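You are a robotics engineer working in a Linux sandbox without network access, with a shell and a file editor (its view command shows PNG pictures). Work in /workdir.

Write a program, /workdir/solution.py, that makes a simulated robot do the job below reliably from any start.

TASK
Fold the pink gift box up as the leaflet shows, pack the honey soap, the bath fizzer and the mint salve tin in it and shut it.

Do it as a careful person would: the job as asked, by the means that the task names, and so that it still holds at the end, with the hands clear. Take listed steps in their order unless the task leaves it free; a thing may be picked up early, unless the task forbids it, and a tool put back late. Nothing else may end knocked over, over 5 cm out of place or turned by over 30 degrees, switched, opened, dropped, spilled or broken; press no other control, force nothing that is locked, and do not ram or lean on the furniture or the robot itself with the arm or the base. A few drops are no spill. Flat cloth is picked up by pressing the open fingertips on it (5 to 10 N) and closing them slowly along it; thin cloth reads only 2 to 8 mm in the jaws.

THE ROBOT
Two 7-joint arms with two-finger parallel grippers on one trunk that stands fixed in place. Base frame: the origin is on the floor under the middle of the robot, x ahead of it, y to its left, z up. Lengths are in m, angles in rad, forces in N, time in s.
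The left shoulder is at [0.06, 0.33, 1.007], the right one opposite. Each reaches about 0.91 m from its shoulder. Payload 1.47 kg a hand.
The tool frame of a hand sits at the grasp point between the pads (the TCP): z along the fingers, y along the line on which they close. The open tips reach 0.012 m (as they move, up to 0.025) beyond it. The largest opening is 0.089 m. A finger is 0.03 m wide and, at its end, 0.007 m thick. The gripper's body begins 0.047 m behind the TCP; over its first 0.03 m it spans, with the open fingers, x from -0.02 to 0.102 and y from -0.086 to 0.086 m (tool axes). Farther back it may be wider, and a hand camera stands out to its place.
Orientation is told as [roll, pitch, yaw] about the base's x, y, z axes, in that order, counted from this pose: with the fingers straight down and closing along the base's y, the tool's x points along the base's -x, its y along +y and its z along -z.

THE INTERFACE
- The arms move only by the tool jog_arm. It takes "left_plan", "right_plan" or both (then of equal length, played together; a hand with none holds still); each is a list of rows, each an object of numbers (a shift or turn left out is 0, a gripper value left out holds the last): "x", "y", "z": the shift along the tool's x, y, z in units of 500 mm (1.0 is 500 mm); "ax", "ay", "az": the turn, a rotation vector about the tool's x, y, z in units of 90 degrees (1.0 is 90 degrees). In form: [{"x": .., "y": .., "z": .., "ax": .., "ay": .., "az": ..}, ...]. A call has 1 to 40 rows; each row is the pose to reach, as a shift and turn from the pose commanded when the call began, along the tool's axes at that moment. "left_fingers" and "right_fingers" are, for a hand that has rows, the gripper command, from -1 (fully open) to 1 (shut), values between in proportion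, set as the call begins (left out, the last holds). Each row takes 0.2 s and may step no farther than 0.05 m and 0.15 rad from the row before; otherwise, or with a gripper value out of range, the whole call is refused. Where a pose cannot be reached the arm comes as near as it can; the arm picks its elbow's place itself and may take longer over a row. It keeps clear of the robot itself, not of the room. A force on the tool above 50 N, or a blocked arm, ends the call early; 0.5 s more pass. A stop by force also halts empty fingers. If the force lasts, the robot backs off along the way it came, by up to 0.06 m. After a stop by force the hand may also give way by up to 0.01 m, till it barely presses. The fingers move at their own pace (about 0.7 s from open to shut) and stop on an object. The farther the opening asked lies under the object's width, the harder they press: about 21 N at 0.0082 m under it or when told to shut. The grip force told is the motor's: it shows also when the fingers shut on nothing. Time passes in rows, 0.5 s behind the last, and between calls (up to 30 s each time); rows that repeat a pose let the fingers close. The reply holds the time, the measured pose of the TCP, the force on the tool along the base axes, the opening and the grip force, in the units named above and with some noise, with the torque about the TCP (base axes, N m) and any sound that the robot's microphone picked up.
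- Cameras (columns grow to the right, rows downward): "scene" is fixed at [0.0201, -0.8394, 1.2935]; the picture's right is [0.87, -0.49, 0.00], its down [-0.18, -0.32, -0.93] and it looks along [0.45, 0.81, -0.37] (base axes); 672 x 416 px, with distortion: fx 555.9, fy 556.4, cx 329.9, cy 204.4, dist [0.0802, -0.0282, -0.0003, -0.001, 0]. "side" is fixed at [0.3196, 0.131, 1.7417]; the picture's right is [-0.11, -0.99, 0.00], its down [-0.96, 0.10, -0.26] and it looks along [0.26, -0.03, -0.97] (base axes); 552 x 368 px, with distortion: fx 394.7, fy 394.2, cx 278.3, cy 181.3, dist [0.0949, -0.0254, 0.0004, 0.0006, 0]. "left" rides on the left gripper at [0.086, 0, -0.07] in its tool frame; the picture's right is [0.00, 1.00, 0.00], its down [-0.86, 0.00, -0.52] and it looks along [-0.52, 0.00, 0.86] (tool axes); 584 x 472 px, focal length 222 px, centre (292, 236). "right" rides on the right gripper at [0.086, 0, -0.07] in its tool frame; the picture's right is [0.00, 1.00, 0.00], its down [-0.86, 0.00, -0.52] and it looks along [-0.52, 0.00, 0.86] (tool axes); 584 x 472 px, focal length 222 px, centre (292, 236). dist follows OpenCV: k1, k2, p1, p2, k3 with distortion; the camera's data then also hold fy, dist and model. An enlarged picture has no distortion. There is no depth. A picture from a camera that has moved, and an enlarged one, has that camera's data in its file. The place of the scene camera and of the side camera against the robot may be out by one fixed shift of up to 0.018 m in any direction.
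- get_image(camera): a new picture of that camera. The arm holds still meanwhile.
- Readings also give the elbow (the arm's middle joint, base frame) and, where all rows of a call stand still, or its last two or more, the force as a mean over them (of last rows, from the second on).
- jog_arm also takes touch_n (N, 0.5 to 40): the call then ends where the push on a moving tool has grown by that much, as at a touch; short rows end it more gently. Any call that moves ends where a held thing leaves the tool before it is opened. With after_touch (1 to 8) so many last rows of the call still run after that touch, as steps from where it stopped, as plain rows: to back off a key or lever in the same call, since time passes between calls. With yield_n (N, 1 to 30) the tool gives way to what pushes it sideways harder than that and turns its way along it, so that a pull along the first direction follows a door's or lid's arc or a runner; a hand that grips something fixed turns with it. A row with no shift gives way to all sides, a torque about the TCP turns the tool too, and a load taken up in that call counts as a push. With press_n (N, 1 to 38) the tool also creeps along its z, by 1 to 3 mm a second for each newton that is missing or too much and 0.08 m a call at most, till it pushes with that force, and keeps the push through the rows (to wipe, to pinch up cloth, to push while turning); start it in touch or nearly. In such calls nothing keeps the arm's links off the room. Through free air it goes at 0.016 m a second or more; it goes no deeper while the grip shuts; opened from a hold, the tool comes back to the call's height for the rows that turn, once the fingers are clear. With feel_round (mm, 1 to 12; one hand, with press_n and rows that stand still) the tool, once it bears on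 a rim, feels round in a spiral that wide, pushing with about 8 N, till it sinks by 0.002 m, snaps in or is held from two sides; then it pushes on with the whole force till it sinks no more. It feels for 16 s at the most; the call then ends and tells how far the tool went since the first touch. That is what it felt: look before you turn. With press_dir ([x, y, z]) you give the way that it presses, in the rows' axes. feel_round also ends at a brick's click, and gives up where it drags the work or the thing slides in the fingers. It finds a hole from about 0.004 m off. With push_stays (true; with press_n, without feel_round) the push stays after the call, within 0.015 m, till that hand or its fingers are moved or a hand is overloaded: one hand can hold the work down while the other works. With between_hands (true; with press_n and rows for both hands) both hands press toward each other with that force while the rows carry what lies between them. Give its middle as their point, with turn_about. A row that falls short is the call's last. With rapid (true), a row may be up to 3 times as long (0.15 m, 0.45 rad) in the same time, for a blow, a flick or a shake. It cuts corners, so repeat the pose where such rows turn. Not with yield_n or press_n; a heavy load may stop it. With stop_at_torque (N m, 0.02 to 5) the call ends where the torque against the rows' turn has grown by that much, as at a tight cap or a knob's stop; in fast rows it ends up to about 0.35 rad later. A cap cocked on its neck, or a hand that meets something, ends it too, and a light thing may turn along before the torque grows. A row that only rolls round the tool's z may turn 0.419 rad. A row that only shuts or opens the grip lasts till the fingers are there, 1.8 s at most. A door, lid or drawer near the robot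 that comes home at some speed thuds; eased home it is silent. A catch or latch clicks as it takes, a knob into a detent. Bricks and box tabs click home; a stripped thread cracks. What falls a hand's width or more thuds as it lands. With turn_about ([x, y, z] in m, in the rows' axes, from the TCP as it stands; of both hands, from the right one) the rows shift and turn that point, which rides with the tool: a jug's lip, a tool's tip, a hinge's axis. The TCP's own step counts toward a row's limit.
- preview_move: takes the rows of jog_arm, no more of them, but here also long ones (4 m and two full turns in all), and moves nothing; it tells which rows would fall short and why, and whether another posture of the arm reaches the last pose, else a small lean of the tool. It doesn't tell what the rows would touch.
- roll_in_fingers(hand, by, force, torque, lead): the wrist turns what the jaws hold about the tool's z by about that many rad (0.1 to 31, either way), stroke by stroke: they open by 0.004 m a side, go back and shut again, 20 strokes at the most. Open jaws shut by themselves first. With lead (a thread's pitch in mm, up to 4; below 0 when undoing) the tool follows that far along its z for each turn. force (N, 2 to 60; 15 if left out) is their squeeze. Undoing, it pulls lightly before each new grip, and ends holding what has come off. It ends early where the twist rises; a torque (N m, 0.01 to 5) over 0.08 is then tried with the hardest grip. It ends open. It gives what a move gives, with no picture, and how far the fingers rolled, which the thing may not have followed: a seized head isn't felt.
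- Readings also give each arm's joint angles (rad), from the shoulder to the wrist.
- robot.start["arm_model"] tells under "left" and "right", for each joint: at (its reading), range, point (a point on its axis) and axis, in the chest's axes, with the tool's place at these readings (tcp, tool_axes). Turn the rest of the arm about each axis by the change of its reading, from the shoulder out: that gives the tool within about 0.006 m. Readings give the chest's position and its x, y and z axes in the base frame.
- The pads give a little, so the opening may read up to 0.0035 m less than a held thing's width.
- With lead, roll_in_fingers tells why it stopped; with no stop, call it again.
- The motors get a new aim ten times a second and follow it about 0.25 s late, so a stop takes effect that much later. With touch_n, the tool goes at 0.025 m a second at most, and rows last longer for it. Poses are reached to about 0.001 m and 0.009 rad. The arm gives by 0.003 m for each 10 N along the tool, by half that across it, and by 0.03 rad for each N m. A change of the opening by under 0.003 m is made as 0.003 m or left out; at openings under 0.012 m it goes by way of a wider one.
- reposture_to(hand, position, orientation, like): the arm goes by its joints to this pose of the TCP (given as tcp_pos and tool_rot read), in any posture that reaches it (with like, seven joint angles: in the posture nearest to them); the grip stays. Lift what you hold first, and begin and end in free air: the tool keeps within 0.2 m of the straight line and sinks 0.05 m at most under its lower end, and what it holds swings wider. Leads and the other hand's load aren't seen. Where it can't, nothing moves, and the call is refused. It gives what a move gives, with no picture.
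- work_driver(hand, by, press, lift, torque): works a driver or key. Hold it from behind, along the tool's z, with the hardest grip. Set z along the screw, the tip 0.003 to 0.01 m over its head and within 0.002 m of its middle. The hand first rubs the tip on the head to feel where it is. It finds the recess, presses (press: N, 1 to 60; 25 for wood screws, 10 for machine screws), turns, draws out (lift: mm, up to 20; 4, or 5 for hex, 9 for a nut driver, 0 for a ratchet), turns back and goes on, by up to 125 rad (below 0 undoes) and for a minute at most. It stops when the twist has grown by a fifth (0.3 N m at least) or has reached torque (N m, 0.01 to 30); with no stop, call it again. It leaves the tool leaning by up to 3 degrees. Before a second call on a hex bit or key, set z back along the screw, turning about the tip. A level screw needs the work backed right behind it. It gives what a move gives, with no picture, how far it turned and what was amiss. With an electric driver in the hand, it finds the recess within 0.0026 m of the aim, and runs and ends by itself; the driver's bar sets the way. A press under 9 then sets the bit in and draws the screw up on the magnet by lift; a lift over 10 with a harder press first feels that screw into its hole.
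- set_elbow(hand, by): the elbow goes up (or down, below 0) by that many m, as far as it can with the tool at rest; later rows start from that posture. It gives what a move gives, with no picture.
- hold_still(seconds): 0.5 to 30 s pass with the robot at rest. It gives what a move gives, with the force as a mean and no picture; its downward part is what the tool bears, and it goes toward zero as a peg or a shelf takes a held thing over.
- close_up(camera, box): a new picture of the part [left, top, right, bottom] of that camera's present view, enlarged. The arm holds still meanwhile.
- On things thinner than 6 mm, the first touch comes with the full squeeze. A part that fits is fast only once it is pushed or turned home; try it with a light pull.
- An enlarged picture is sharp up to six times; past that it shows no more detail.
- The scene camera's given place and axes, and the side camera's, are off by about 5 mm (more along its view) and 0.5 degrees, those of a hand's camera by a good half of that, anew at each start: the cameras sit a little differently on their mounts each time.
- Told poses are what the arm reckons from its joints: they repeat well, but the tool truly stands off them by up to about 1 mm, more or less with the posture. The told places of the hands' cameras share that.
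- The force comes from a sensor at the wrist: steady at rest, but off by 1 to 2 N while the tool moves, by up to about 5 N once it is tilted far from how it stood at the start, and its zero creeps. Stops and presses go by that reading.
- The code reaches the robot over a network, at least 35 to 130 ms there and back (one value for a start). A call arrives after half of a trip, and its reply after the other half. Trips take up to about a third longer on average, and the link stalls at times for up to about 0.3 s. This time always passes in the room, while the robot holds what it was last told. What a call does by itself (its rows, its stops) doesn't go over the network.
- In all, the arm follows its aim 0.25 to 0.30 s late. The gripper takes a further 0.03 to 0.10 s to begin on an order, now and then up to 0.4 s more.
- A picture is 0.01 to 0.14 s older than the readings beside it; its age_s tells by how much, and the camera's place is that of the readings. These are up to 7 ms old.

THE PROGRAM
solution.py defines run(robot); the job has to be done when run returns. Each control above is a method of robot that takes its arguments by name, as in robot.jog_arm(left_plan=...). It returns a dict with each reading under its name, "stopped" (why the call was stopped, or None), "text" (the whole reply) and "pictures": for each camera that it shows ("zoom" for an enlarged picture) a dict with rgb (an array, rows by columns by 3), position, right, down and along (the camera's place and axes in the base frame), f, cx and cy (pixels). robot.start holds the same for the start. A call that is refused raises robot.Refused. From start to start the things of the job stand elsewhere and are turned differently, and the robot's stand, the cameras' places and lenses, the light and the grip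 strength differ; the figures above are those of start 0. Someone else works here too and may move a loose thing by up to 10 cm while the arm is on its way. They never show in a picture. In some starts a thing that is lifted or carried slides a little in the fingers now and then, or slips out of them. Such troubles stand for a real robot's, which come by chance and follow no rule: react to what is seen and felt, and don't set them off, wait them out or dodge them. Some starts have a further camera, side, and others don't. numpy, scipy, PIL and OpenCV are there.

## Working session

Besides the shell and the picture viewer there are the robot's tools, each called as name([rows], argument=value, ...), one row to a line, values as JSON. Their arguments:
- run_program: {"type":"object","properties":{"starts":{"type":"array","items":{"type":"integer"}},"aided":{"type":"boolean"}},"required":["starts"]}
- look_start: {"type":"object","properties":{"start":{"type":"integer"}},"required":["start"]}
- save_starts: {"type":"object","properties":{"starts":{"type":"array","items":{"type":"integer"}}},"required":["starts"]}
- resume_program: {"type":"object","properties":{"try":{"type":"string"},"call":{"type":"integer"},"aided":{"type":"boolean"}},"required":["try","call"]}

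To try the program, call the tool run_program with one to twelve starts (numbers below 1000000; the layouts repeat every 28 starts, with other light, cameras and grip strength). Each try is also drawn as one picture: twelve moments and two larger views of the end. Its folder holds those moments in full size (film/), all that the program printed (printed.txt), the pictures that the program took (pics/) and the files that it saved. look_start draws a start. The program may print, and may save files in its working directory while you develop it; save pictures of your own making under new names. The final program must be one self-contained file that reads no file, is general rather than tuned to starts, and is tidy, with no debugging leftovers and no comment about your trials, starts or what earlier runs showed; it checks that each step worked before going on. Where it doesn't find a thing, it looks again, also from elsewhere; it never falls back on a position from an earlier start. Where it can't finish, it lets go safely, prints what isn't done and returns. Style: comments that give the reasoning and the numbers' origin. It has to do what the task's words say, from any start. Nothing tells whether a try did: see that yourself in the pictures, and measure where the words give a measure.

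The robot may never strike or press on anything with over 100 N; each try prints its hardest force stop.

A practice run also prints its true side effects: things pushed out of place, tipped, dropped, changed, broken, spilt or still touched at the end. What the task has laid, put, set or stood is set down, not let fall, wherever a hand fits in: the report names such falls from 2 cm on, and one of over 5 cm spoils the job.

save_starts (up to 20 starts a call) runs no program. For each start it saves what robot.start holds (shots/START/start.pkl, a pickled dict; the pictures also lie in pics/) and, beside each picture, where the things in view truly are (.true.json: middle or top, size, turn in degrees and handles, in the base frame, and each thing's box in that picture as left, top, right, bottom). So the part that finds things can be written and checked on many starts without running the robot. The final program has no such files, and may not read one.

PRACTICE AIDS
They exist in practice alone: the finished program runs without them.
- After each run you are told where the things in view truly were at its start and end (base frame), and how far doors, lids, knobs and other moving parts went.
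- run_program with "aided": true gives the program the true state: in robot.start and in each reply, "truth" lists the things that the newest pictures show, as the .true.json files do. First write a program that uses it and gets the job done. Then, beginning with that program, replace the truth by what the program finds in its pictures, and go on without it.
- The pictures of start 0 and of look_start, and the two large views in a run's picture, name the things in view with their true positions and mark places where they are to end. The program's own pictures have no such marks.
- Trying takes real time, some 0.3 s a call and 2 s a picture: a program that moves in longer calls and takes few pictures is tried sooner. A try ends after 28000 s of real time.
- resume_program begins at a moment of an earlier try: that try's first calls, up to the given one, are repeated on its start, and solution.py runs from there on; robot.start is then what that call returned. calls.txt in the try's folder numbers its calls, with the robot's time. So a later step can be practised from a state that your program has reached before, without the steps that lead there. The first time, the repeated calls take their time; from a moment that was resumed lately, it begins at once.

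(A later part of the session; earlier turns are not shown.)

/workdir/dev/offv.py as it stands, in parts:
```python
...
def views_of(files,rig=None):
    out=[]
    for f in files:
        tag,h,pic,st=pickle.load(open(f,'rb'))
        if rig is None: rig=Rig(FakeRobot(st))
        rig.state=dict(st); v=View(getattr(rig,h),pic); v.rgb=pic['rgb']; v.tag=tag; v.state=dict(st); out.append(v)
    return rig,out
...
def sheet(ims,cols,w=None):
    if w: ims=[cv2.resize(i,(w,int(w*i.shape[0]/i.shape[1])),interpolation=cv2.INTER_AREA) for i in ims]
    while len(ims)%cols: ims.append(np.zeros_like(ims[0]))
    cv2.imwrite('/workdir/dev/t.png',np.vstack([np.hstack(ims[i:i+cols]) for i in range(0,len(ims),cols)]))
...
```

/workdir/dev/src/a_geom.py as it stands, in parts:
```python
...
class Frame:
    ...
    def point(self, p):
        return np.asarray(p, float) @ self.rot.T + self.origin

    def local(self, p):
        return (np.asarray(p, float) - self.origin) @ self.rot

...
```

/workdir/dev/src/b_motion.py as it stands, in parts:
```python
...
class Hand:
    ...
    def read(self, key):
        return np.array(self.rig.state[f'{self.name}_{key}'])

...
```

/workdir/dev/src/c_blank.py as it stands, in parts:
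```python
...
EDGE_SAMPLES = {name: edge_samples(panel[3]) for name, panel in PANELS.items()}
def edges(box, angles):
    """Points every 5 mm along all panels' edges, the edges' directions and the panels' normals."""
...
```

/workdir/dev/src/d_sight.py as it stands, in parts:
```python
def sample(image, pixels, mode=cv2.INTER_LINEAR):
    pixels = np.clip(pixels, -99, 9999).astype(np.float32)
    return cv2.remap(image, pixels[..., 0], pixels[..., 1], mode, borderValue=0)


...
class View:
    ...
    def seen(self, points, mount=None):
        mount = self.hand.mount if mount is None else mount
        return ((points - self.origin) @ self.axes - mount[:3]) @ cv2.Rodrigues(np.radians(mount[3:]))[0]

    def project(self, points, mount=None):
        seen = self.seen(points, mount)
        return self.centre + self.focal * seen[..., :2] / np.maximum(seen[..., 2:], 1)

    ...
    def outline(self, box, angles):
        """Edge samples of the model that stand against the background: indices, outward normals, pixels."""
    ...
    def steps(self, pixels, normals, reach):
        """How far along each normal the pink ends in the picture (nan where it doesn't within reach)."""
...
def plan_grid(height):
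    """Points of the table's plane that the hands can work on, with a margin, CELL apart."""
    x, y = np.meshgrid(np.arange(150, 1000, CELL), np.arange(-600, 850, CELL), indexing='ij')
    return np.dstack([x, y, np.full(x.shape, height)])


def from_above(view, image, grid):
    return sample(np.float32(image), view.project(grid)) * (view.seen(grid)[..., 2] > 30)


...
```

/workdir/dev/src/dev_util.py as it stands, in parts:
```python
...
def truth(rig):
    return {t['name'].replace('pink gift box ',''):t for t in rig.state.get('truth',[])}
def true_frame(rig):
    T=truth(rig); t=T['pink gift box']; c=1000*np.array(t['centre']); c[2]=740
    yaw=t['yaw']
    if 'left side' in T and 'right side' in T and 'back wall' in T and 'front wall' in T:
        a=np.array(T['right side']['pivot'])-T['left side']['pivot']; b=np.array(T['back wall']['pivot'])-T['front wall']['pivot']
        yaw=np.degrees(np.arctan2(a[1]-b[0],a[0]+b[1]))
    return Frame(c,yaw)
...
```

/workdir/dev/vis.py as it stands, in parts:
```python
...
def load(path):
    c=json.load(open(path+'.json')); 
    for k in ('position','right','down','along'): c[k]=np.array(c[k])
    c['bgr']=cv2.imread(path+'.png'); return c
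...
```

View /workdir/dev/t.png

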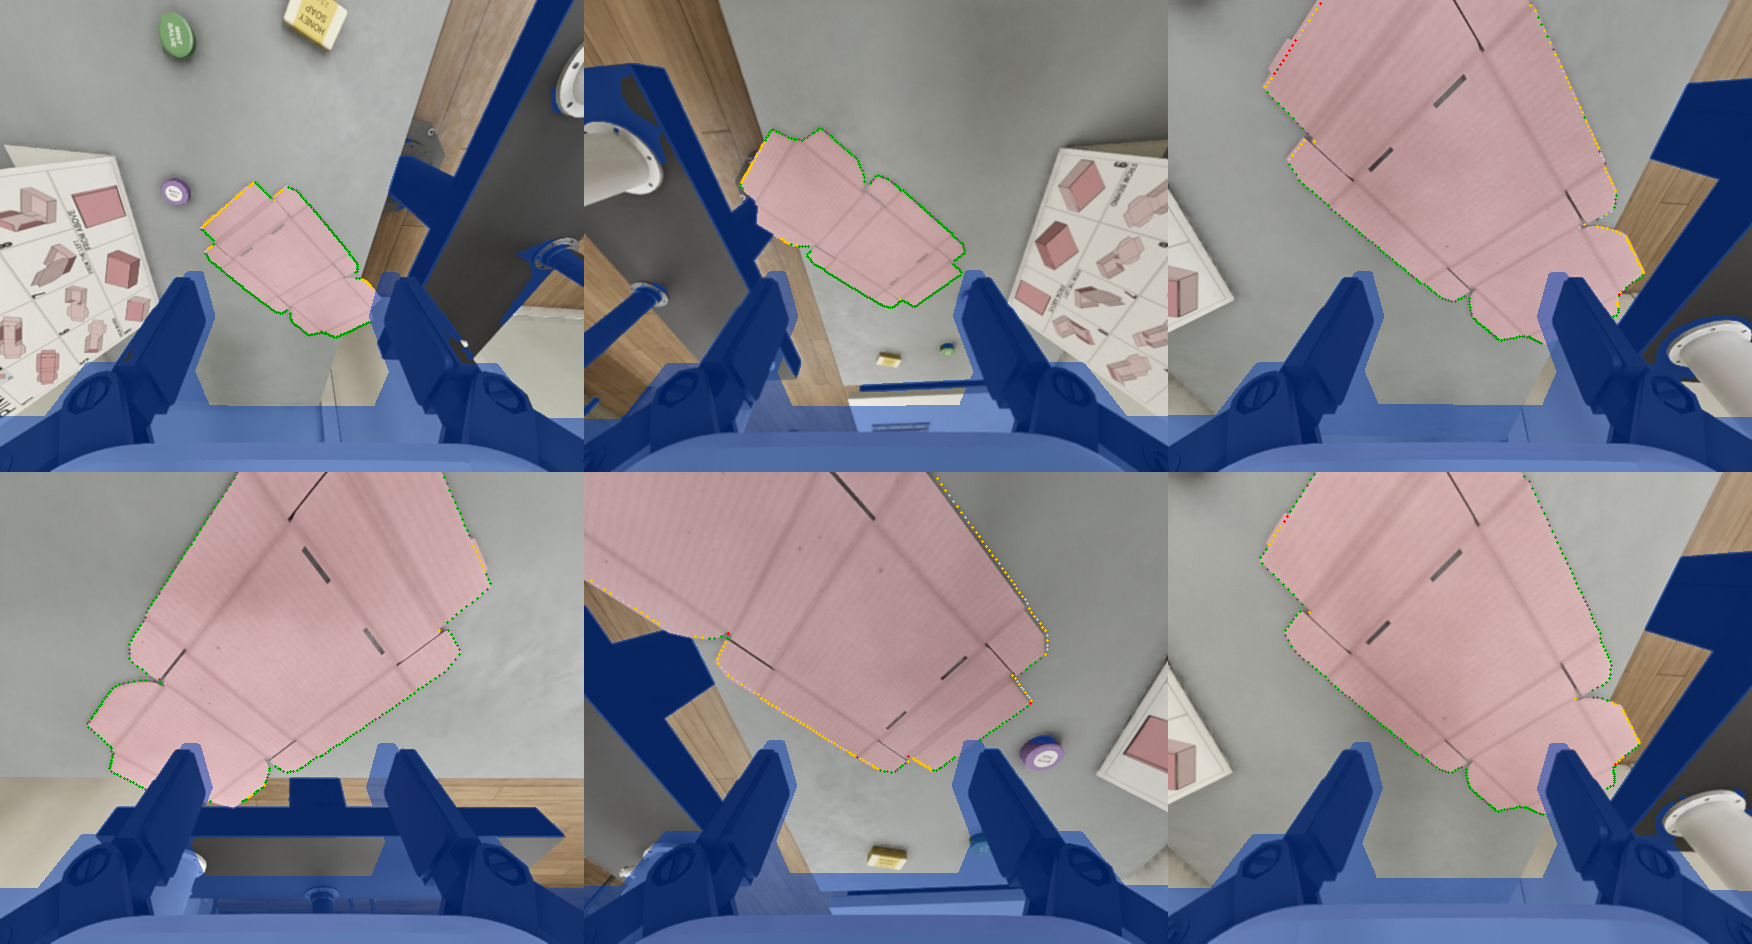

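```bash
cd /workdir; python3 - <<'E'
import json,glob,pickle,numpy as np
for s in range(28):
    T={}
    for f in glob.glob(f'shots/{s}/pics/*.true.json'):
        for x in json.load(open(f))['things']: T[x['name']]=x
    print(s,[T[n]['size'] for n in ('pink gift box','honey soap','bath fizzer','mint salve tin') if n in T]) if s%3==1 else None
print(T['pink gift box lid flap'] if 'pink gift box lid flap' in T else list(T))
for s in (22,6):
  for k in range(1,14):
    tag,h,p,st=pickle.load(open(f'runs/042_start{s}/v{k:03d}.pkl','rb'))
    t=[x for x in st['truth'] if x['name']=='pink gift box']
    print(s,k,h,round(p['age_s'],3),st['time'],st.get('taken'),st[h+'_tcp_pos'],st[h+'_tool_rot'],t[0]['centre'] if t else None,p['f'],p['cx'],p['cy'])
E
cat runs/042_start22/calls.txt | cut -c1-150 | head -20
```

```text
1 [[0.173, 0.163, 0.003], [0.075, 0.046, 0.02], [0.05, 0.05, 0.02], [0.047, 0.047, 0.019]]
4 [[0.173, 0.163, 0.003], [0.075, 0.046, 0.02], [0.05, 0.05, 0.02], [0.047, 0.047, 0.019]]
7 [[0.173, 0.163, 0.003], [0.075, 0.046, 0.02], [0.05, 0.05, 0.02], [0.047, 0.047, 0.019]]
10 [[0.173, 0.163, 0.003], [0.075, 0.046, 0.02], [0.05, 0.05, 0.02], [0.047, 0.047, 0.019]]
13 [[0.173, 0.163, 0.003], [0.075, 0.046, 0.02], [0.05, 0.05, 0.02], [0.047, 0.047, 0.019]]
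16 [[0.173, 0.163, 0.003], [0.075, 0.046, 0.02], [0.05, 0.05, 0.02], [0.047, 0.047, 0.019]]
19 [[0.173, 0.163, 0.003], [0.075, 0.046, 0.02], [0.05, 0.05, 0.02], [0.047, 0.047, 0.019]]
22 [[0.173, 0.163, 0.003], [0.075, 0.046, 0.02], [0.05, 0.05, 0.02], [0.047, 0.047, 0.019]]
25 [[0.173, 0.163, 0.003], [0.075, 0.046, 0.02], [0.05, 0.05, 0.02], [0.047, 0.047, 0.019]]
['pink gift box', 'honey soap', 'pink gift box inside', 'bath fizzer', 'mint salve tin', 'pink gift box left back ear', 'pink gift box left side', 'pink gift box back wall', 'pink gift box left lid wing', 'pink gift box lid', 'pink gift box left front ear', 'pink gift box front wall', 'pink gift box right back ear', 'pink gift box right side', 'pink gift box wall top', 'pink gift box right lid wing']
22 1 right 0.124 4.7  [0.5202, -0.1702, 1.0999] [0.0, 0.004, -1.569] [0.523, 0.077, 0.741] 221.7 292.0 236.0
22 2 left 0.093 4.7  [0.5197, 0.3002, 1.0996] [0.004, 0.002, 1.571] [0.523, 0.077, 0.741] 221.7 292.0 236.0
22 3 right 0.113 13.2  [0.5203, -0.17, 1.1002] [-0.002, 0.0, 1.656] [0.523, 0.077, 0.741] 221.7 292.0 236.0
22 4 left 0.095 13.2  [0.5201, 0.3001, 1.0994] [0.002, 0.0, -1.654] [0.523, 0.077, 0.741] 221.7 292.0 236.0
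22 5 right 0.124 19.1  [0.4868, -0.35, 0.8596] [-0.002, 0.002, 3.098] [0.523, 0.077, 0.741] 221.7 292.0 236.0
22 6 right 0.121 21.4  [0.7083, -0.0934, 0.8597] [-0.002, -0.002, -2.792] [0.523, 0.077, 0.741] 221.7 292.0 236.0
22 7 right 0.119 22.9  [0.6764, -0.3142, 0.8599] [0.002, 0.003, -3.115] [0.523, 0.077, 0.741] 221.7 292.0 236.0
22 8 right 0.115 26.2  [0.5225, 0.0769, 0.92] [0.002, 0.002, 1.658] [0.523, 0.077, 0.741] 221.7 292.0 236.0
22 9 right 0.123 28.7  [0.523, 0.0769, 0.9202] [0.002, 0.0, -3.138] [0.523, 0.077, 0.741] 221.7 292.0 236.0
22 10 right 0.097 31.2  [0.5231, 0.0764, 0.9201] [0.002, 0.0, -1.66] [0.523, 0.077, 0.741] 221.7 292.0 236.0
22 11 left 0.097 36.3  [0.523, 0.0782, 0.9207] [0.005, 0.002, 1.658] [0.523, 0.077, 0.741] 221.7 292.0 236.0
22 12 left 0.097 39.6  [0.5223, 0.0767, 0.9205] [0.0, -0.003, 3.142] [0.523, 0.077, 0.741] 221.7 292.0 236.0
22 13 left 0.104 42.1  [0.5231, 0.0771, 0.9205] [0.002, 0.003, -1.658] [0.523, 0.077, 0.741] 221.7 292.0 236.0
6 1 right 0.024 7.8  [0.52, -0.1702, 1.0999] [-0.002, -0.002, -1.573] [0.595, 0.24, 0.741] 221.7 292.0 236.0
6 2 left 0.019 7.8  [0.5205, 0.3002, 1.0997] [0.0, 0.003, 1.573] [0.595, 0.24, 0.741] 221.7 292.0 236.0
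6 3 right 0.032 16.6  [0.5201, -0.17, 1.1002] [0.004, 0.0, 1.658] [0.595, 0.24, 0.741] 221.7 292.0 236.0
6 4 left 0.037 16.6  [0.5202, 0.3005, 1.0996] [0.0, 0.002, -1.657] [0.595, 0.24, 0.741] 221.7 292.0 236.0
6 5 right 0.04 22.7  [0.6139, -0.145, 0.8597] [0.002, -0.003, -2.822] [0.595, 0.24, 0.741] 221.7 292.0 236.0
6 6 right 0.022 24.4  [0.7236, -0.1417, 0.8598] [-0.002, -0.004, -2.864] [0.595, 0.24, 0.741] 221.7 292.0 236.0
6 7 right 0.047 25.5  [0.7, -0.0717, 0.8601] [0.0, -0.004, -2.758] [0.595, 0.24, 0.741] 221.7 292.0 236.0
6 8 right 0.014 29.1  [0.5113, 0.1513, 0.9203] [-0.001, 0.0, 1.658] [0.595, 0.24, 0.741] 221.7 292.0 236.0
6 9 right 0.041 31.7  [0.5113, 0.1514, 0.9203] [0.0, 0.0, 3.14] [0.595, 0.24, 0.741] 221.7 292.0 236.0
6 10 right 0.034 34.3  [0.5117, 0.1511, 0.9202] [0.0, -0.002, -1.656] [0.595, 0.24, 0.741] 221.7 292.0 236.0
6 11 left 0.035 38.6  [0.5597, 0.2397, 0.9201] [0.003, 0.001, 1.656] [0.595, 0.24, 0.741] 221.7 292.0 236.0
6 12 left 0.028 41.2  [0.5599, 0.2402, 0.92] [0.001, -0.004, -3.142] [0.595, 0.24, 0.741] 221.7 292.0 236.0
6 13 left 0.032 43.9  [0.56, 0.2399, 0.9197] [0.002, -0.005, -1.656] [0.595, 0.24, 0.741] 221.7 292.0 236.0
1 2.5 s reposture_to
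2 4.7 s reposture_to
3 4.7 s get_image
4 4.8 s get_image
5 9.0 s reposture_to
6 13.2 s reposture_to
7 13.2 s get_image
8 13.3 s get_image
9 16.2 s reposture_to
10 19.1 s reposture_to
11 19.1 s get_image
12 21.4 s reposture_to
13 21.5 s get_image
14 22.9 s reposture_to
15 22.9 s get_image
16 26.2 s reposture_to
17 26.3 s get_image
18 28.7 s reposture_to
19 28.8 s get_image
20 31.2 s reposture_to
```

```bash
cd /workdir; cat > dev/o3.py <<'E'
exec(open('/workdir/dev/offv.py').read())
np.set_printoptions(precision=2)
MOUNT_DOUBT=[10,10,10,2,2,2]
res={}
for s in (7,22,13,6):
    rig,V=views_of(sorted(glob.glob(f'runs/042_start{s}/v*.pkl'))); T=true_frame(rig)
    for k in (2,7,8,9,1,3,10,11,12):
        v=V[k]; h=v.hand; h.mount=np.zeros(6)
        from scipy.optimize import least_squares
        for reach in (12,6,3,2):
            i,n,p=v.outline(T,{}); d=v.steps(p,n,reach); ok=np.isfinite(d); P=edges(T,{})[0][i][ok]; n=n[ok]; d=d[ok]; p0=v.project(P)
            r=least_squares(lambda m: np.r_[np.sum((v.project(P,m[:6])-p0)*n,1)+m[6]-d,m[:6]/MOUNT_DOUBT],np.r_[h.mount,0],loss='cauchy',f_scale=.5); h.mount=r.x[:6]
        e=r.fun[:-6]
        if s in (22,13): print(s,k,h.name[0],len(e),'mad',round(np.median(abs(e)),2),r.x)
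        sc=v.seen(P)[:,2]/v.focal
        for a,b,c in zip(i[ok],-e,sc):
            if k>6: res.setdefault(a,[]).append(b*c)
names=[n for n,sm in EDGE_SAMPLES.items() for _ in sm]; S=np.vstack(list(EDGE_SAMPLES.values()))
last=None; acc=[]
for a in sorted(res):
    key=(names[a],tuple(np.round(S[a,1],2)))
    if key!=last and acc: print(last[0],acc[0][0],acc[-1][0],np.round([x[1] for x in acc][::max(1,len(acc)//9)],1)); acc=[]
    last=key; acc.append((np.round(S[a,0,:2]),np.median(res[a])))
E
python3 dev/o3.py
```

```text
22 2 r 252 mad 0.1 [ 6.97  0.82 10.75 -0.18 -0.79  0.14  0.25]
22 7 r 212 mad 0.12 [ 1.72  3.04 10.74  0.01 -0.47  0.26  0.25]
22 8 r 204 mad 0.08 [-3.44  2.78 10.22 -0.05 -0.08  0.21  0.18]
22 9 r 172 mad 0.12 [-2.98 -2.07  9.11 -0.39 -0.11  0.23  0.  ]
22 1 l 149 mad 0.13 [20.26  3.08  6.07  0.41 -2.16 -0.81 -0.1 ]
22 3 l 258 mad 0.11 [-2.04 -4.6  12.08 -0.69 -0.08  0.18 -0.19]
22 10 l 218 mad 0.17 [ 3.39  1.38  6.54  0.06 -0.15  0.44  0.5 ]
22 11 l 203 mad 0.09 [ 0.35  1.13  7.49 -0.36  0.03  0.42  0.29]
22 12 l 175 mad 0.14 [-2.02 -2.36  7.44 -0.53 -0.11  0.29 -0.11]
13 2 r 203 mad 0.06 [ 5.77  3.63  1.59  0.12 -0.03 -0.19  0.1 ]
13 7 r 235 mad 0.09 [ 4.08  4.34  2.07  0.23 -0.03 -0.16 -0.01]
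13 8 r 105 mad 0.13 [-2.49  3.83  1.16 -0.12  0.7   0.16 -0.54]
13 9 r 95 mad 0.09 [ 0.17  1.9  -0.82 -0.21 -0.02 -0.14 -0.07]
13 1 l 282 mad 0.08 [ 1.46  1.72 -0.41  0.11 -0.03  0.16 -0.03]
13 3 l 193 mad 0.12 [-0.49 -1.8  -0.45 -0.18 -0.41 -0.06 -0.29]
13 10 l 207 mad 0.09 [ 2.3   0.54 -0.59  0.04 -0.2   0.17 -0.1 ]
13 11 l 192 mad 0.09 [-0.23  0.7  -0.55 -0.29 -0.11  0.07  0.04]
13 12 l 176 mad 0.15 [-1.14 -0.63 -0.89 -0.19 -0.35 -0.09 -0.2 ]
front [  86. -131.] [ -86. -131.] [0.3 1. ]
rim [  84. -134.] [  84. -134.] [0.3]
rim [ -84. -134.] [ -84. -134.] [0.4]
inner [  84. -140.] [  81. -182.] [-0.2 -0.1 -0.1 -0.   0.   0.   0.1  0.  -0. ]
inner [  78. -184.] [ -78. -184.] [-0.2  1.2  2.1  1.6 -0.1 -0.2 -0.1 -0.   2.3  2.3 -0.1]
inner [ -81. -182.] [ -84. -140.] [ 0.1  0.2  0.1  0.1  0.1  0.1  0.1  0.1 -0.1]
back [ 84. 131.] [-84. 131.] [2.2 2.3]
lid [ 82. 133.] [ 82. 281.] [0.6 1.9 0.4]
lid [ 80. 284.] [-80. 284.] [-0.1 -0.1]
lid [-82. 281.] [-82. 133.] [0.6 3.1 1.1 1.5]
flap [ 76. 287.] [ 66. 322.] [ 0.3 -0.1 -0.1 -0.   0.   0.1  0.  -0.2]
flap [ 63. 324.] [-63. 324.] [-0.3 -0.1 -0.1  0.  -0.  -0.1  0.  -0.1  0.   0.   0.1 -0.  -0.1]
flap [-66. 322.] [-76. 287.] [-0.1  0.2  0.2  0.1  0.3  0.1 -0.1  0.5]
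('side', -1) [-136.  -76.] [-136.   76.] [-0.1  0.1  0.1  0.   0.1  0.   0.1 -0.  -0.1 -0.1 -0.3]
('front ear', -1) [-134.  -81.] [-134. -114.] [-0.2 -0.2 -0.1 -0.1 -0.1 -0.1 -0.1]
('front ear', -1) [-133. -119.] [-126. -135.] [ 0.  -0.  -0.2 -0.4]
('front ear', -1) [-122. -138.] [ -93. -138.] [ 0.   0.   0.   0.   0.1 -0. ]
('front ear', -1) [ -90. -135.] [ -90. -135.] [0.]
('back ear', -1) [-134.   81.] [-134.  113.] [0.6 0.  0.1 0.1 0.1 0.1 0. ]
('back ear', -1) [-132.  118.] [-125.  133.] [-0.2 -0.2 -0.2 -0.3]
('back ear', -1) [-121.  136.] [-92. 136.] [-0.   0.1  0.1  0.   0.1  0.5]
('back ear', -1) [-90. 133.] [-90. 133.] [-0.8]
('wing', -1) [-86. 138.] [-86. 138.] [-0.9]
('wing', -1) [-94. 142.] [-94. 142.] [-0.2]
('wing', -1) [-101.  147.] [-105.  151.] [-0.3 -0.2]
('wing', -1) [-109.  157.] [-113.  163.] [-0.2 -0.1]
('wing', -1) [-116.  169.] [-121.  180.] [-0. -0. -0.]
('wing', -1) [-123.  185.] [-123.  259.] [ 0.1  0.2  0.2  0.3  0.2  0.1  0.1  0.1  0.2  0.2  0.1  0.1  0.   0.  -0.2]
('wing', -1) [-120.  263.] [-85. 276.] [-0.5 -0.1 -0.  -0.1  0.  -0.1  0.1  0.6]
('side', 1) [136. -76.] [136.  76.] [-0.2  0.1  0.1  0.1  0.2  0.1  0.1  0.   0.  -0.  -0.2]
('front ear', 1) [134. -81.] [ 134. -114.] [-0.3 -0.3 -0.2 -0.2 -0.1 -0.1 -0.2]
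('front ear', 1) [ 133. -119.] [ 126. -135.] [ 0.1  0.  -0.2 -0.3]
('front ear', 1) [ 122. -138.] [  93. -138.] [ 0.   0.2  0.2  0.   0.1 -0. ]
('front ear', 1) [  90. -135.] [  90. -135.] [0.2]
('back ear', 1) [134.  81.] [134. 113.] [0.6 0.  0.  0.2 0.2 0.2 0.1]
('back ear', 1) [132. 118.] [125. 133.] [-0.1 -0.2 -0.2 -0.4]
('back ear', 1) [121. 136.] [ 92. 136.] [-0.2 -0.  -0.   0.1 -0.2 -0. ]
('back ear', 1) [ 90. 133.] [ 90. 133.] [-0.3]
('wing', 1) [ 86. 138.] [ 86. 138.] [-0.3]
('wing', 1) [ 94. 142.] [ 94. 142.] [0.1]
('wing', 1) [101. 147.] [105. 151.] [-0.2 -0.3]
('wing', 1) [109. 157.] [113. 163.] [-0.2 -0.1]
('wing', 1) [116. 169.] [121. 180.] [-0.1 -0.1 -0.1]
('wing', 1) [123. 185.] [123. 259.] [-0.2 -0.  -0.1 -0.1  0.  -0.1 -0.1 -0.  -0.  -0.  -0.   0.1  0.   0.2 -0.1]
('wing', 1) [120. 263.] [ 85. 276.] [-0.4 -0.3 -0.2 -0.1 -0.1 -0.2 -0.2  0. ]
```

```bash
cd /workdir; cat > dev/o3.py <<'E'
exec(open('/workdir/dev/offv.py').read())
np.set_printoptions(precision=2)
from scipy.optimize import least_squares
for s in (7,22,13,6):
    rig,V=views_of(sorted(glob.glob(f'runs/042_start{s}/v*.pkl'))); T=true_frame(rig)
    data={}
    for k in (0,2,7,8,9,1,3,10,11,12):
        v=V[k]; h=v.hand; h.mount=np.zeros(6)
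        if len(v.outline(T,{})[0])<60: continue
        for reach in (12,6,3,2):
            i,n,p=v.outline(T,{}); d=v.steps(p,n,reach); ok=np.isfinite(d); P=edges(T,{})[0][i][ok]; n=n[ok]; d=d[ok]; p0=v.project(P)
            r=least_squares(lambda m: np.r_[np.sum((v.project(P,m[:6])-p0)*n,1)-d,m[:6]/[10,10,10,2,2,2]],h.mount,loss='cauchy',f_scale=.5); h.mount=r.x[:6]
        g=abs(r.fun[:-6])<.6
        data[k]=(T.local(P[g]),n[g],np.sum(p0*n,1)[g]+d[g])
    for ks in ((7,8,9),(0,2,7,8,9),(10,11,12),(1,3,10,11,12)):
      for free in ([],[9],[9,10,11]) if len(ks)==5 else ([],):
        ks=[k for k in ks if k in data]; idx=list(range(9))+free
        def f(x):
            m=np.zeros(12); m[idx]=x; B=Frame(T.origin+(m[6],m[7],m[10]),T.yaw+m[8]); out=[]
            for k in ks:
                P,n,t=data[k]; v=V[k]; q=(v.project(B.point(P),m[:6])-v.centre); q=v.centre+q*(1+m[9]/100+m[11]/100*(q**2).sum(1)[:,None]/v.focal**2)
                out.append(np.sum(q*n,1)-t)
            return np.concatenate(out)
        r=least_squares(f,np.zeros(len(idx))); print(s,V[ks[0]].hand.name[0],len(ks),'rms',round(r.fun.std(),2),r.x)
E
python3 dev/o3.py
```

```text
7 r 3 rms 0.19 [ 0.36 -2.07 -1.51 -0.16 -0.69  0.91  1.16 -1.41 -1.33]
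7 r 4 rms 0.18 [-1.46 -2.   -1.49 -0.14 -0.08 -0.11 -0.15  0.06 -0.14]
7 r 4 rms 0.18 [-1.42 -2.11 -1.84 -0.17 -0.08 -0.1  -0.15  0.05 -0.15  0.14]
7 r 4 rms 0.18 [ -1.32  11.27 -24.42  -0.16  -0.09  -0.1   -0.19   0.01  -0.14   0.17  25.87   0.18]
7 l 3 rms 0.28 [-15.32   5.62   1.11   0.33   5.03  -8.57  -1.52  11.17   9.79]
7 l 5 rms 0.38 [-0.55  3.66  0.33  0.22 -0.11 -0.32 -0.35  2.07  0.11]
7 l 5 rms 0.38 [-0.61  3.6  -0.43  0.21 -0.08 -0.37 -0.34  2.11  0.19  0.29]
7 l 5 rms 0.36 [ -0.31  27.65 -40.24   0.27  -0.1   -0.39  -0.42   1.95   0.19   0.26  45.91   0.29]
22 r 3 rms 0.34 [-15.53   2.44  10.95  -0.02   5.35  -9.11   1.32  -1.48  10.92]
22 r 5 rms 0.29 [-0.89  1.61 10.3   0.05 -0.11 -0.07  1.32 -1.58  0.37]
22 r 5 rms 0.29 [-0.97  1.43  9.59  0.02 -0.11 -0.04  1.38 -1.62  0.33  0.28]
22 r 5 rms 0.28 [ -1.1  -12.09  31.6    0.03  -0.1   -0.05   1.4   -1.58   0.34   0.3  -26.26   0.25]
22 l 3 rms 0.23 [ 34.95   6.76  11.45  -0.14 -12.83  21.27   2.15  -0.57 -24.49]
22 l 5 rms 0.46 [ 1.53 -0.88  7.38 -0.21 -0.19  0.02  2.28  0.83  0.21]
22 l 5 rms 0.46 [ 1.44 -0.93  6.98 -0.22 -0.17  0.03  2.32  0.81  0.21  0.16]
22 l 5 rms 0.43 [   1.04  -64.1   111.76   -0.16   -0.19    0.1     2.23    1.16    0.14    0.19 -123.21    0.46]
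13 r 3 rms 0.22 [ 26.57   7.7    3.57   0.22  -8.95  15.04  43.51 -50.53 -17.72]
13 r 4 rms 0.21 [ 1.52  3.63  1.38  0.16  0.17 -0.22  1.32 -0.03  0.05]
13 r 4 rms 0.21 [ 1.53  3.54  1.11  0.14  0.17 -0.21  1.33 -0.03  0.05  0.1 ]
13 r 4 rms 0.19 [   1.44 -158.39  270.45    0.09    0.22   -0.32    1.01    0.27    0.14    0.31 -313.78   -0.29]
13 l 3 rms 0.22 [ 9.97  0.06 -0.75 -0.1  -3.58  5.67  1.86 -8.52 -6.55]
13 l 5 rms 0.2 [-1.7  -0.41 -1.05 -0.09  0.38 -0.88  2.35  1.78  1.1 ]
13 l 5 rms 0.2 [-1.51 -0.49 -1.53 -0.1   0.3  -0.75  2.37  1.53  0.94  0.18]
13 l 5 rms 0.2 [ -1.5   -7.94  10.92  -0.09   0.31  -0.76   2.35   1.53   0.95   0.18 -14.57   0.02]
6 r 3 rms 0.25 [ 6.36 -1.87 -2.47 -0.02 -1.86  3.38  4.96 -6.68 -3.5 ]
6 r 5 rms 0.26 [ 0.61 -1.76 -2.49  0.04  0.05  0.21 -0.49 -1.19  0.18]
6 r 5 rms 0.26 [ 0.61 -1.74 -2.43  0.05  0.05  0.21 -0.49 -1.19  0.18 -0.02]
6 r 5 rms 0.25 [   0.37  137.93 -233.77    0.05    0.13    0.09   -0.05   -1.17    0.33    0.19  269.39    0.18]
6 l 3 rms 0.48 [ 21.14   1.75   0.28  -0.02  -6.8   11.48  -2.41  -7.54 -13.09]
6 l 5 rms 0.49 [-0.08  0.05 -0.94  0.08  0.48 -0.64 -1.75  1.24  1.06]
6 l 5 rms 0.49 [-0.02  0.06 -0.68  0.09  0.46 -0.62 -1.76  1.22  1.04 -0.1 ]
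6 l 5 rms 0.43 [  -0.16 -152.5   249.25   -0.1     0.31   -0.21   -3.12    0.56    0.62    0.34 -292.85   -0.27]
```

```bash
cd /workdir
cat >> dev/src/d_sight.py <<'E'


def bare_table(views, box):
    """Cells of the plan grid at which a picture shows bare table."""
    grid, bare = plan_grid(box.origin[2]), False
    for view in views:
        soft = cv2.GaussianBlur(view.bright, (0, 0), 1.0)
        plain = np.hypot(*np.gradient(soft)) < 0.012
        plain &= view.clear & (abs(view.red) < 0.04) & (abs(view.blue) < 0.06)
        plain = cv2.morphologyEx(np.uint8(plain), cv2.MORPH_OPEN, np.ones((3, 3)))
        count, labels, stats, _ = cv2.connectedComponentsWithStats(plain, connectivity=4)
        if count > 1:
            bare |= from_above(view, labels == 1 + stats[1:, cv2.CC_STAT_AREA].argmax(), grid) > 0.5
    return bare


GOODS = {'honey soap': (75, 46, 20), 'bath fizzer': (50, 50, 20), 'mint salve tin': (47, 47, 19)}
E
cat > dev/o3.py <<'E'
exec(open('/workdir/dev/offv.py').read())
np.set_printoptions(precision=2)
ims=[]
for s in (7,22,13,6):
    rig,V=views_of(sorted(glob.glob(f'runs/042_start{s}/v*.pkl'))); T=true_frame(rig); g=plan_grid(740)
    b=bare_table(V[:4],T)
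    n=sum(from_above(v,v.clear,g) for v in V[:4]); c=sum(from_above(v,v.clear,g)[...,None]*sample(np.float32(v.rgb),v.project(g)) for v in V[:4])/np.maximum(n,1e-3)[...,None]
    c=c[...,::-1].copy(); c[b]=c[b]*.5+(0,110,0); ims.append(cv2.resize(np.uint8(c)[::-1,::-1],None,fx=2,fy=2))
    TT=truth(rig)
    for k,nm in zip((4,5,6),GOODS):
        v=V[k]; p=1000*np.array(truth(type('R',(),{'state':v.state}))[nm]['centre']); yaw=truth(type('R',(),{'state':v.state}))[nm]['yaw']
        offs=[(0,0),(0,18),(33,0),(-33,0)] if k==4 else [(0,0),(21,0),(-21,0),(0,21)]
        q=v.project(Frame(p,yaw).point([(*o,10) for o in offs])).astype(int)
        print(s,nm[:5],*[np.array([v.red[y,x],v.blue[y,x],np.exp(v.bright[y,x])]) for x,y in q])
sheet(ims,2)
E
python3 dev/o3.py
```

```text
7 honey [  0.13  -0.54 165.5 ] [  0.13  -0.63 176.74] [  0.05  -0.14 183.25] [  0.04  -0.09 214.24]
7 bath  [  0.06   0.01 108.18] [ 0.24  0.37 93.23] [ 0.25  0.39 88.46] [ 0.27  0.42 63.55]
7 mint  [ -0.13  -0.19 169.5 ] [ -0.3   -0.4  117.03] [ -0.3   -0.39 122.41] [ -0.22  -0.29 162.79]
22 honey [  0.13  -0.69 140.79] [  0.12  -0.62 182.23] [  0.03  -0.09 215.72] [  0.02  -0.06 234.52]
22 bath  [  0.02  -0.01 228.18] [  0.13   0.22 131.72] [  0.19   0.29 107.39] [  0.2    0.32 127.4 ]
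22 mint  [ -0.05  -0.06 220.59] [ -0.07  -0.09 132.51] [ -0.11  -0.13 191.52] [ -0.09  -0.11 151.5 ]
13 honey [  0.12  -0.55 178.62] [  0.09  -0.44 186.41] [  0.03  -0.09 216.05] [  0.02  -0.04 148.46]
13 bath  [  0.04   0.01 193.27] [  0.23   0.35 103.22] [  0.26   0.38 103.16] [  0.24   0.36 105.92]
13 mint  [ -0.22  -0.29 136.88] [ -0.1   -0.13 129.91] [ -0.21  -0.27 153.  ] [ -0.31  -0.44 123.27]
6 honey [  0.16  -0.64 112.21] [  0.12  -0.59 182.03] [  0.06  -0.17 167.02] [  0.04  -0.09 225.31]
6 bath  [  0.04  -0.02 194.97] [  0.25   0.38 103.58] [  0.22   0.37 112.09] [  0.21   0.35 119.75]
6 mint  [ -0.31  -0.4  148.99] [-0.03 -0.03 84.03] [ -0.33  -0.43 147.45] [ -0.32  -0.41 140.22]
```

View /workdir/dev/t.png

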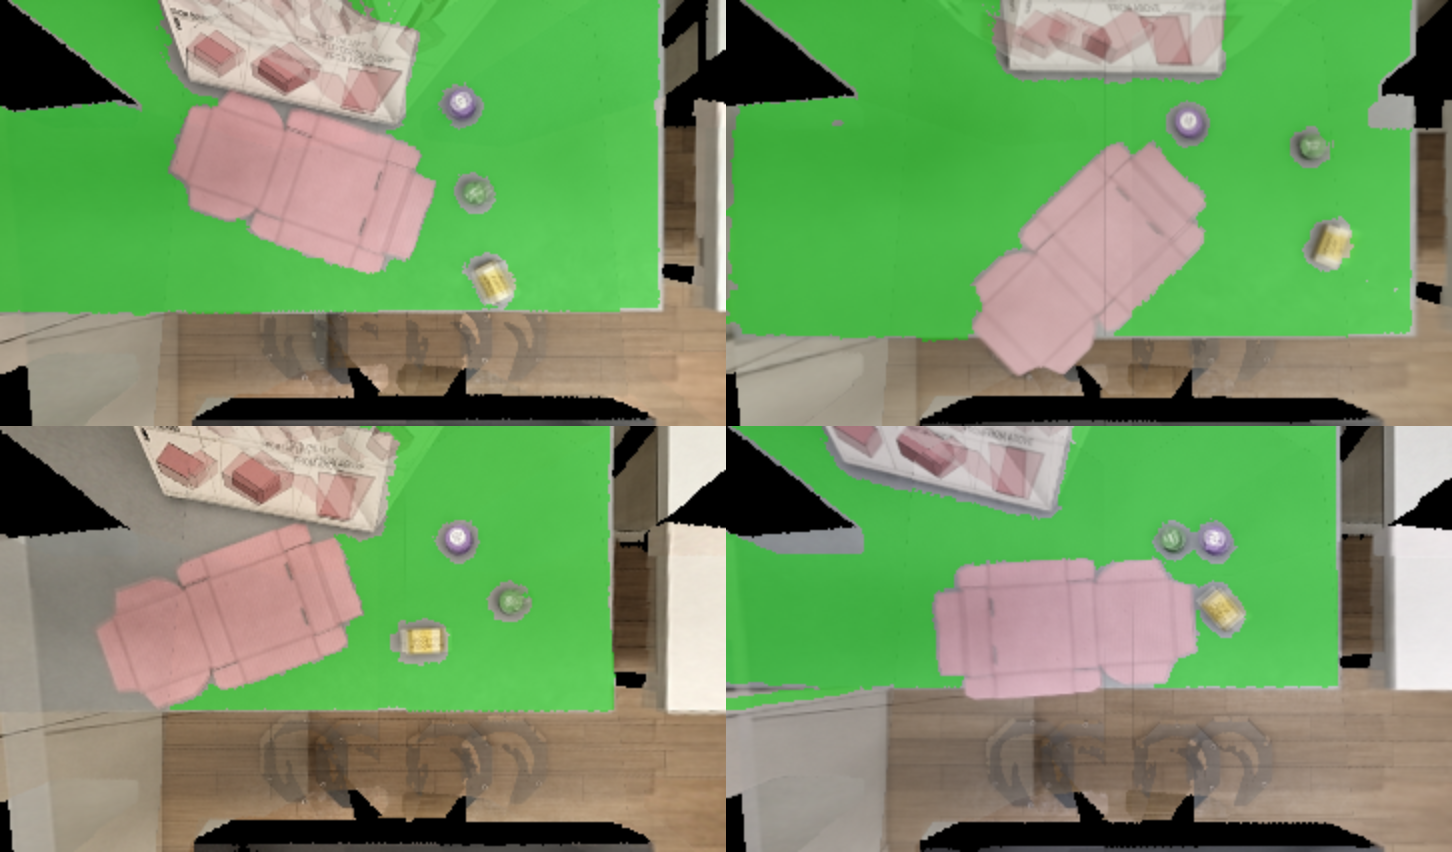

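```bash
cd /workdir; cat > dev/o3.py <<'E'
exec(open('/workdir/dev/offv.py').read())
np.set_printoptions(precision=3)
ims=[]
for s in (7,22,13,6):
    rig,V=views_of(sorted(glob.glob(f'runs/042_start{s}/v*.pkl'))); T=true_frame(rig); g=plan_grid(740)
    for k in (1,3):
        v=V[k]; gr=np.hypot(*np.gradient(cv2.GaussianBlur(v.bright,(0,0),1.)))
        pl=np.uint8(v.clear&(gr<.012)&(abs(v.red)<.13)&(abs(v.blue)<.18)); pl=cv2.morphologyEx(pl,cv2.MORPH_OPEN,np.ones((3,3)))
        n,l,st,c=cv2.connectedComponentsWithStats(pl,connectivity=4)
        for i in 1+np.argsort(-st[1:,4])[:4]:
            m=l==i; print(s,k,st[i,4],c[i].astype(int),np.array([np.median(v.red[m]),np.median(v.blue[m]),v.red[m].std(),v.blue[m].std(),np.median(gr[m])]),int(np.exp(np.median(v.bright[m])))) if s in(13,6) else 0
    for k,nm in zip((4,5,6),GOODS):
        v=V[k]; p=1000*np.array(truth(type('R',(),{'state':v.state}))[nm]['centre']); x,y=v.project(p).astype(int)
        a=cv2.getRectSubPix(v.rgb,(120,120),(float(x),float(y)))[...,::-1]
        c=np.uint8(np.clip(np.dstack([128+600*v.blue,np.hypot(v.red,v.blue)*1500,128+600*v.red]),0,255)); b=cv2.getRectSubPix(c,(120,120),(float(x),float(y)))
        ims+=[cv2.resize(a,None,fx=2,fy=2),cv2.resize(b,None,fx=2,fy=2)]
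sheet(ims,6)
E
python3 dev/o3.py
```

```text
13 1 19419 [265  61] [-0.02   0.024  0.006  0.007  0.004] 168
13 1 18702 [198 300] [-0.018  0.004  0.008  0.018  0.005] 130
13 1 15666 [442 330] [ 0.03  -0.062  0.011  0.013  0.004] 159
13 1 6061 [ 30 365] [ 0.006 -0.057  0.006  0.008  0.004] 153
13 3 27408 [356 256] [-0.021  0.024  0.008  0.008  0.004] 163
13 3 8802 [100 257] [0.006 0.014 0.012 0.013 0.006] 76
13 3 5199 [462  47] [-0.016  0.014  0.006  0.007  0.005] 150
13 3 5153 [553 373] [-0.002 -0.027  0.005  0.007  0.003] 183
6 1 46029 [175 213] [-0.019  0.027  0.01   0.022  0.003] 147
6 1 15166 [422 330] [ 0.032 -0.05   0.007  0.006  0.003] 169
6 1 8184 [551  79] [-0.015  0.072  0.006  0.006  0.004] 83
6 1 6133 [545 308] [ 0.    -0.04   0.003  0.005  0.002] 175
6 3 46558 [434 150] [-0.018  0.029  0.005  0.005  0.002] 161
6 3 11114 [ 90 247] [-0.016  0.075  0.006  0.006  0.005] 78
6 3 5191 [557 369] [ 0.012 -0.026  0.003  0.003  0.002] 196
6 3 3682 [326 330] [-0.013  0.026  0.014  0.004  0.003] 177
```

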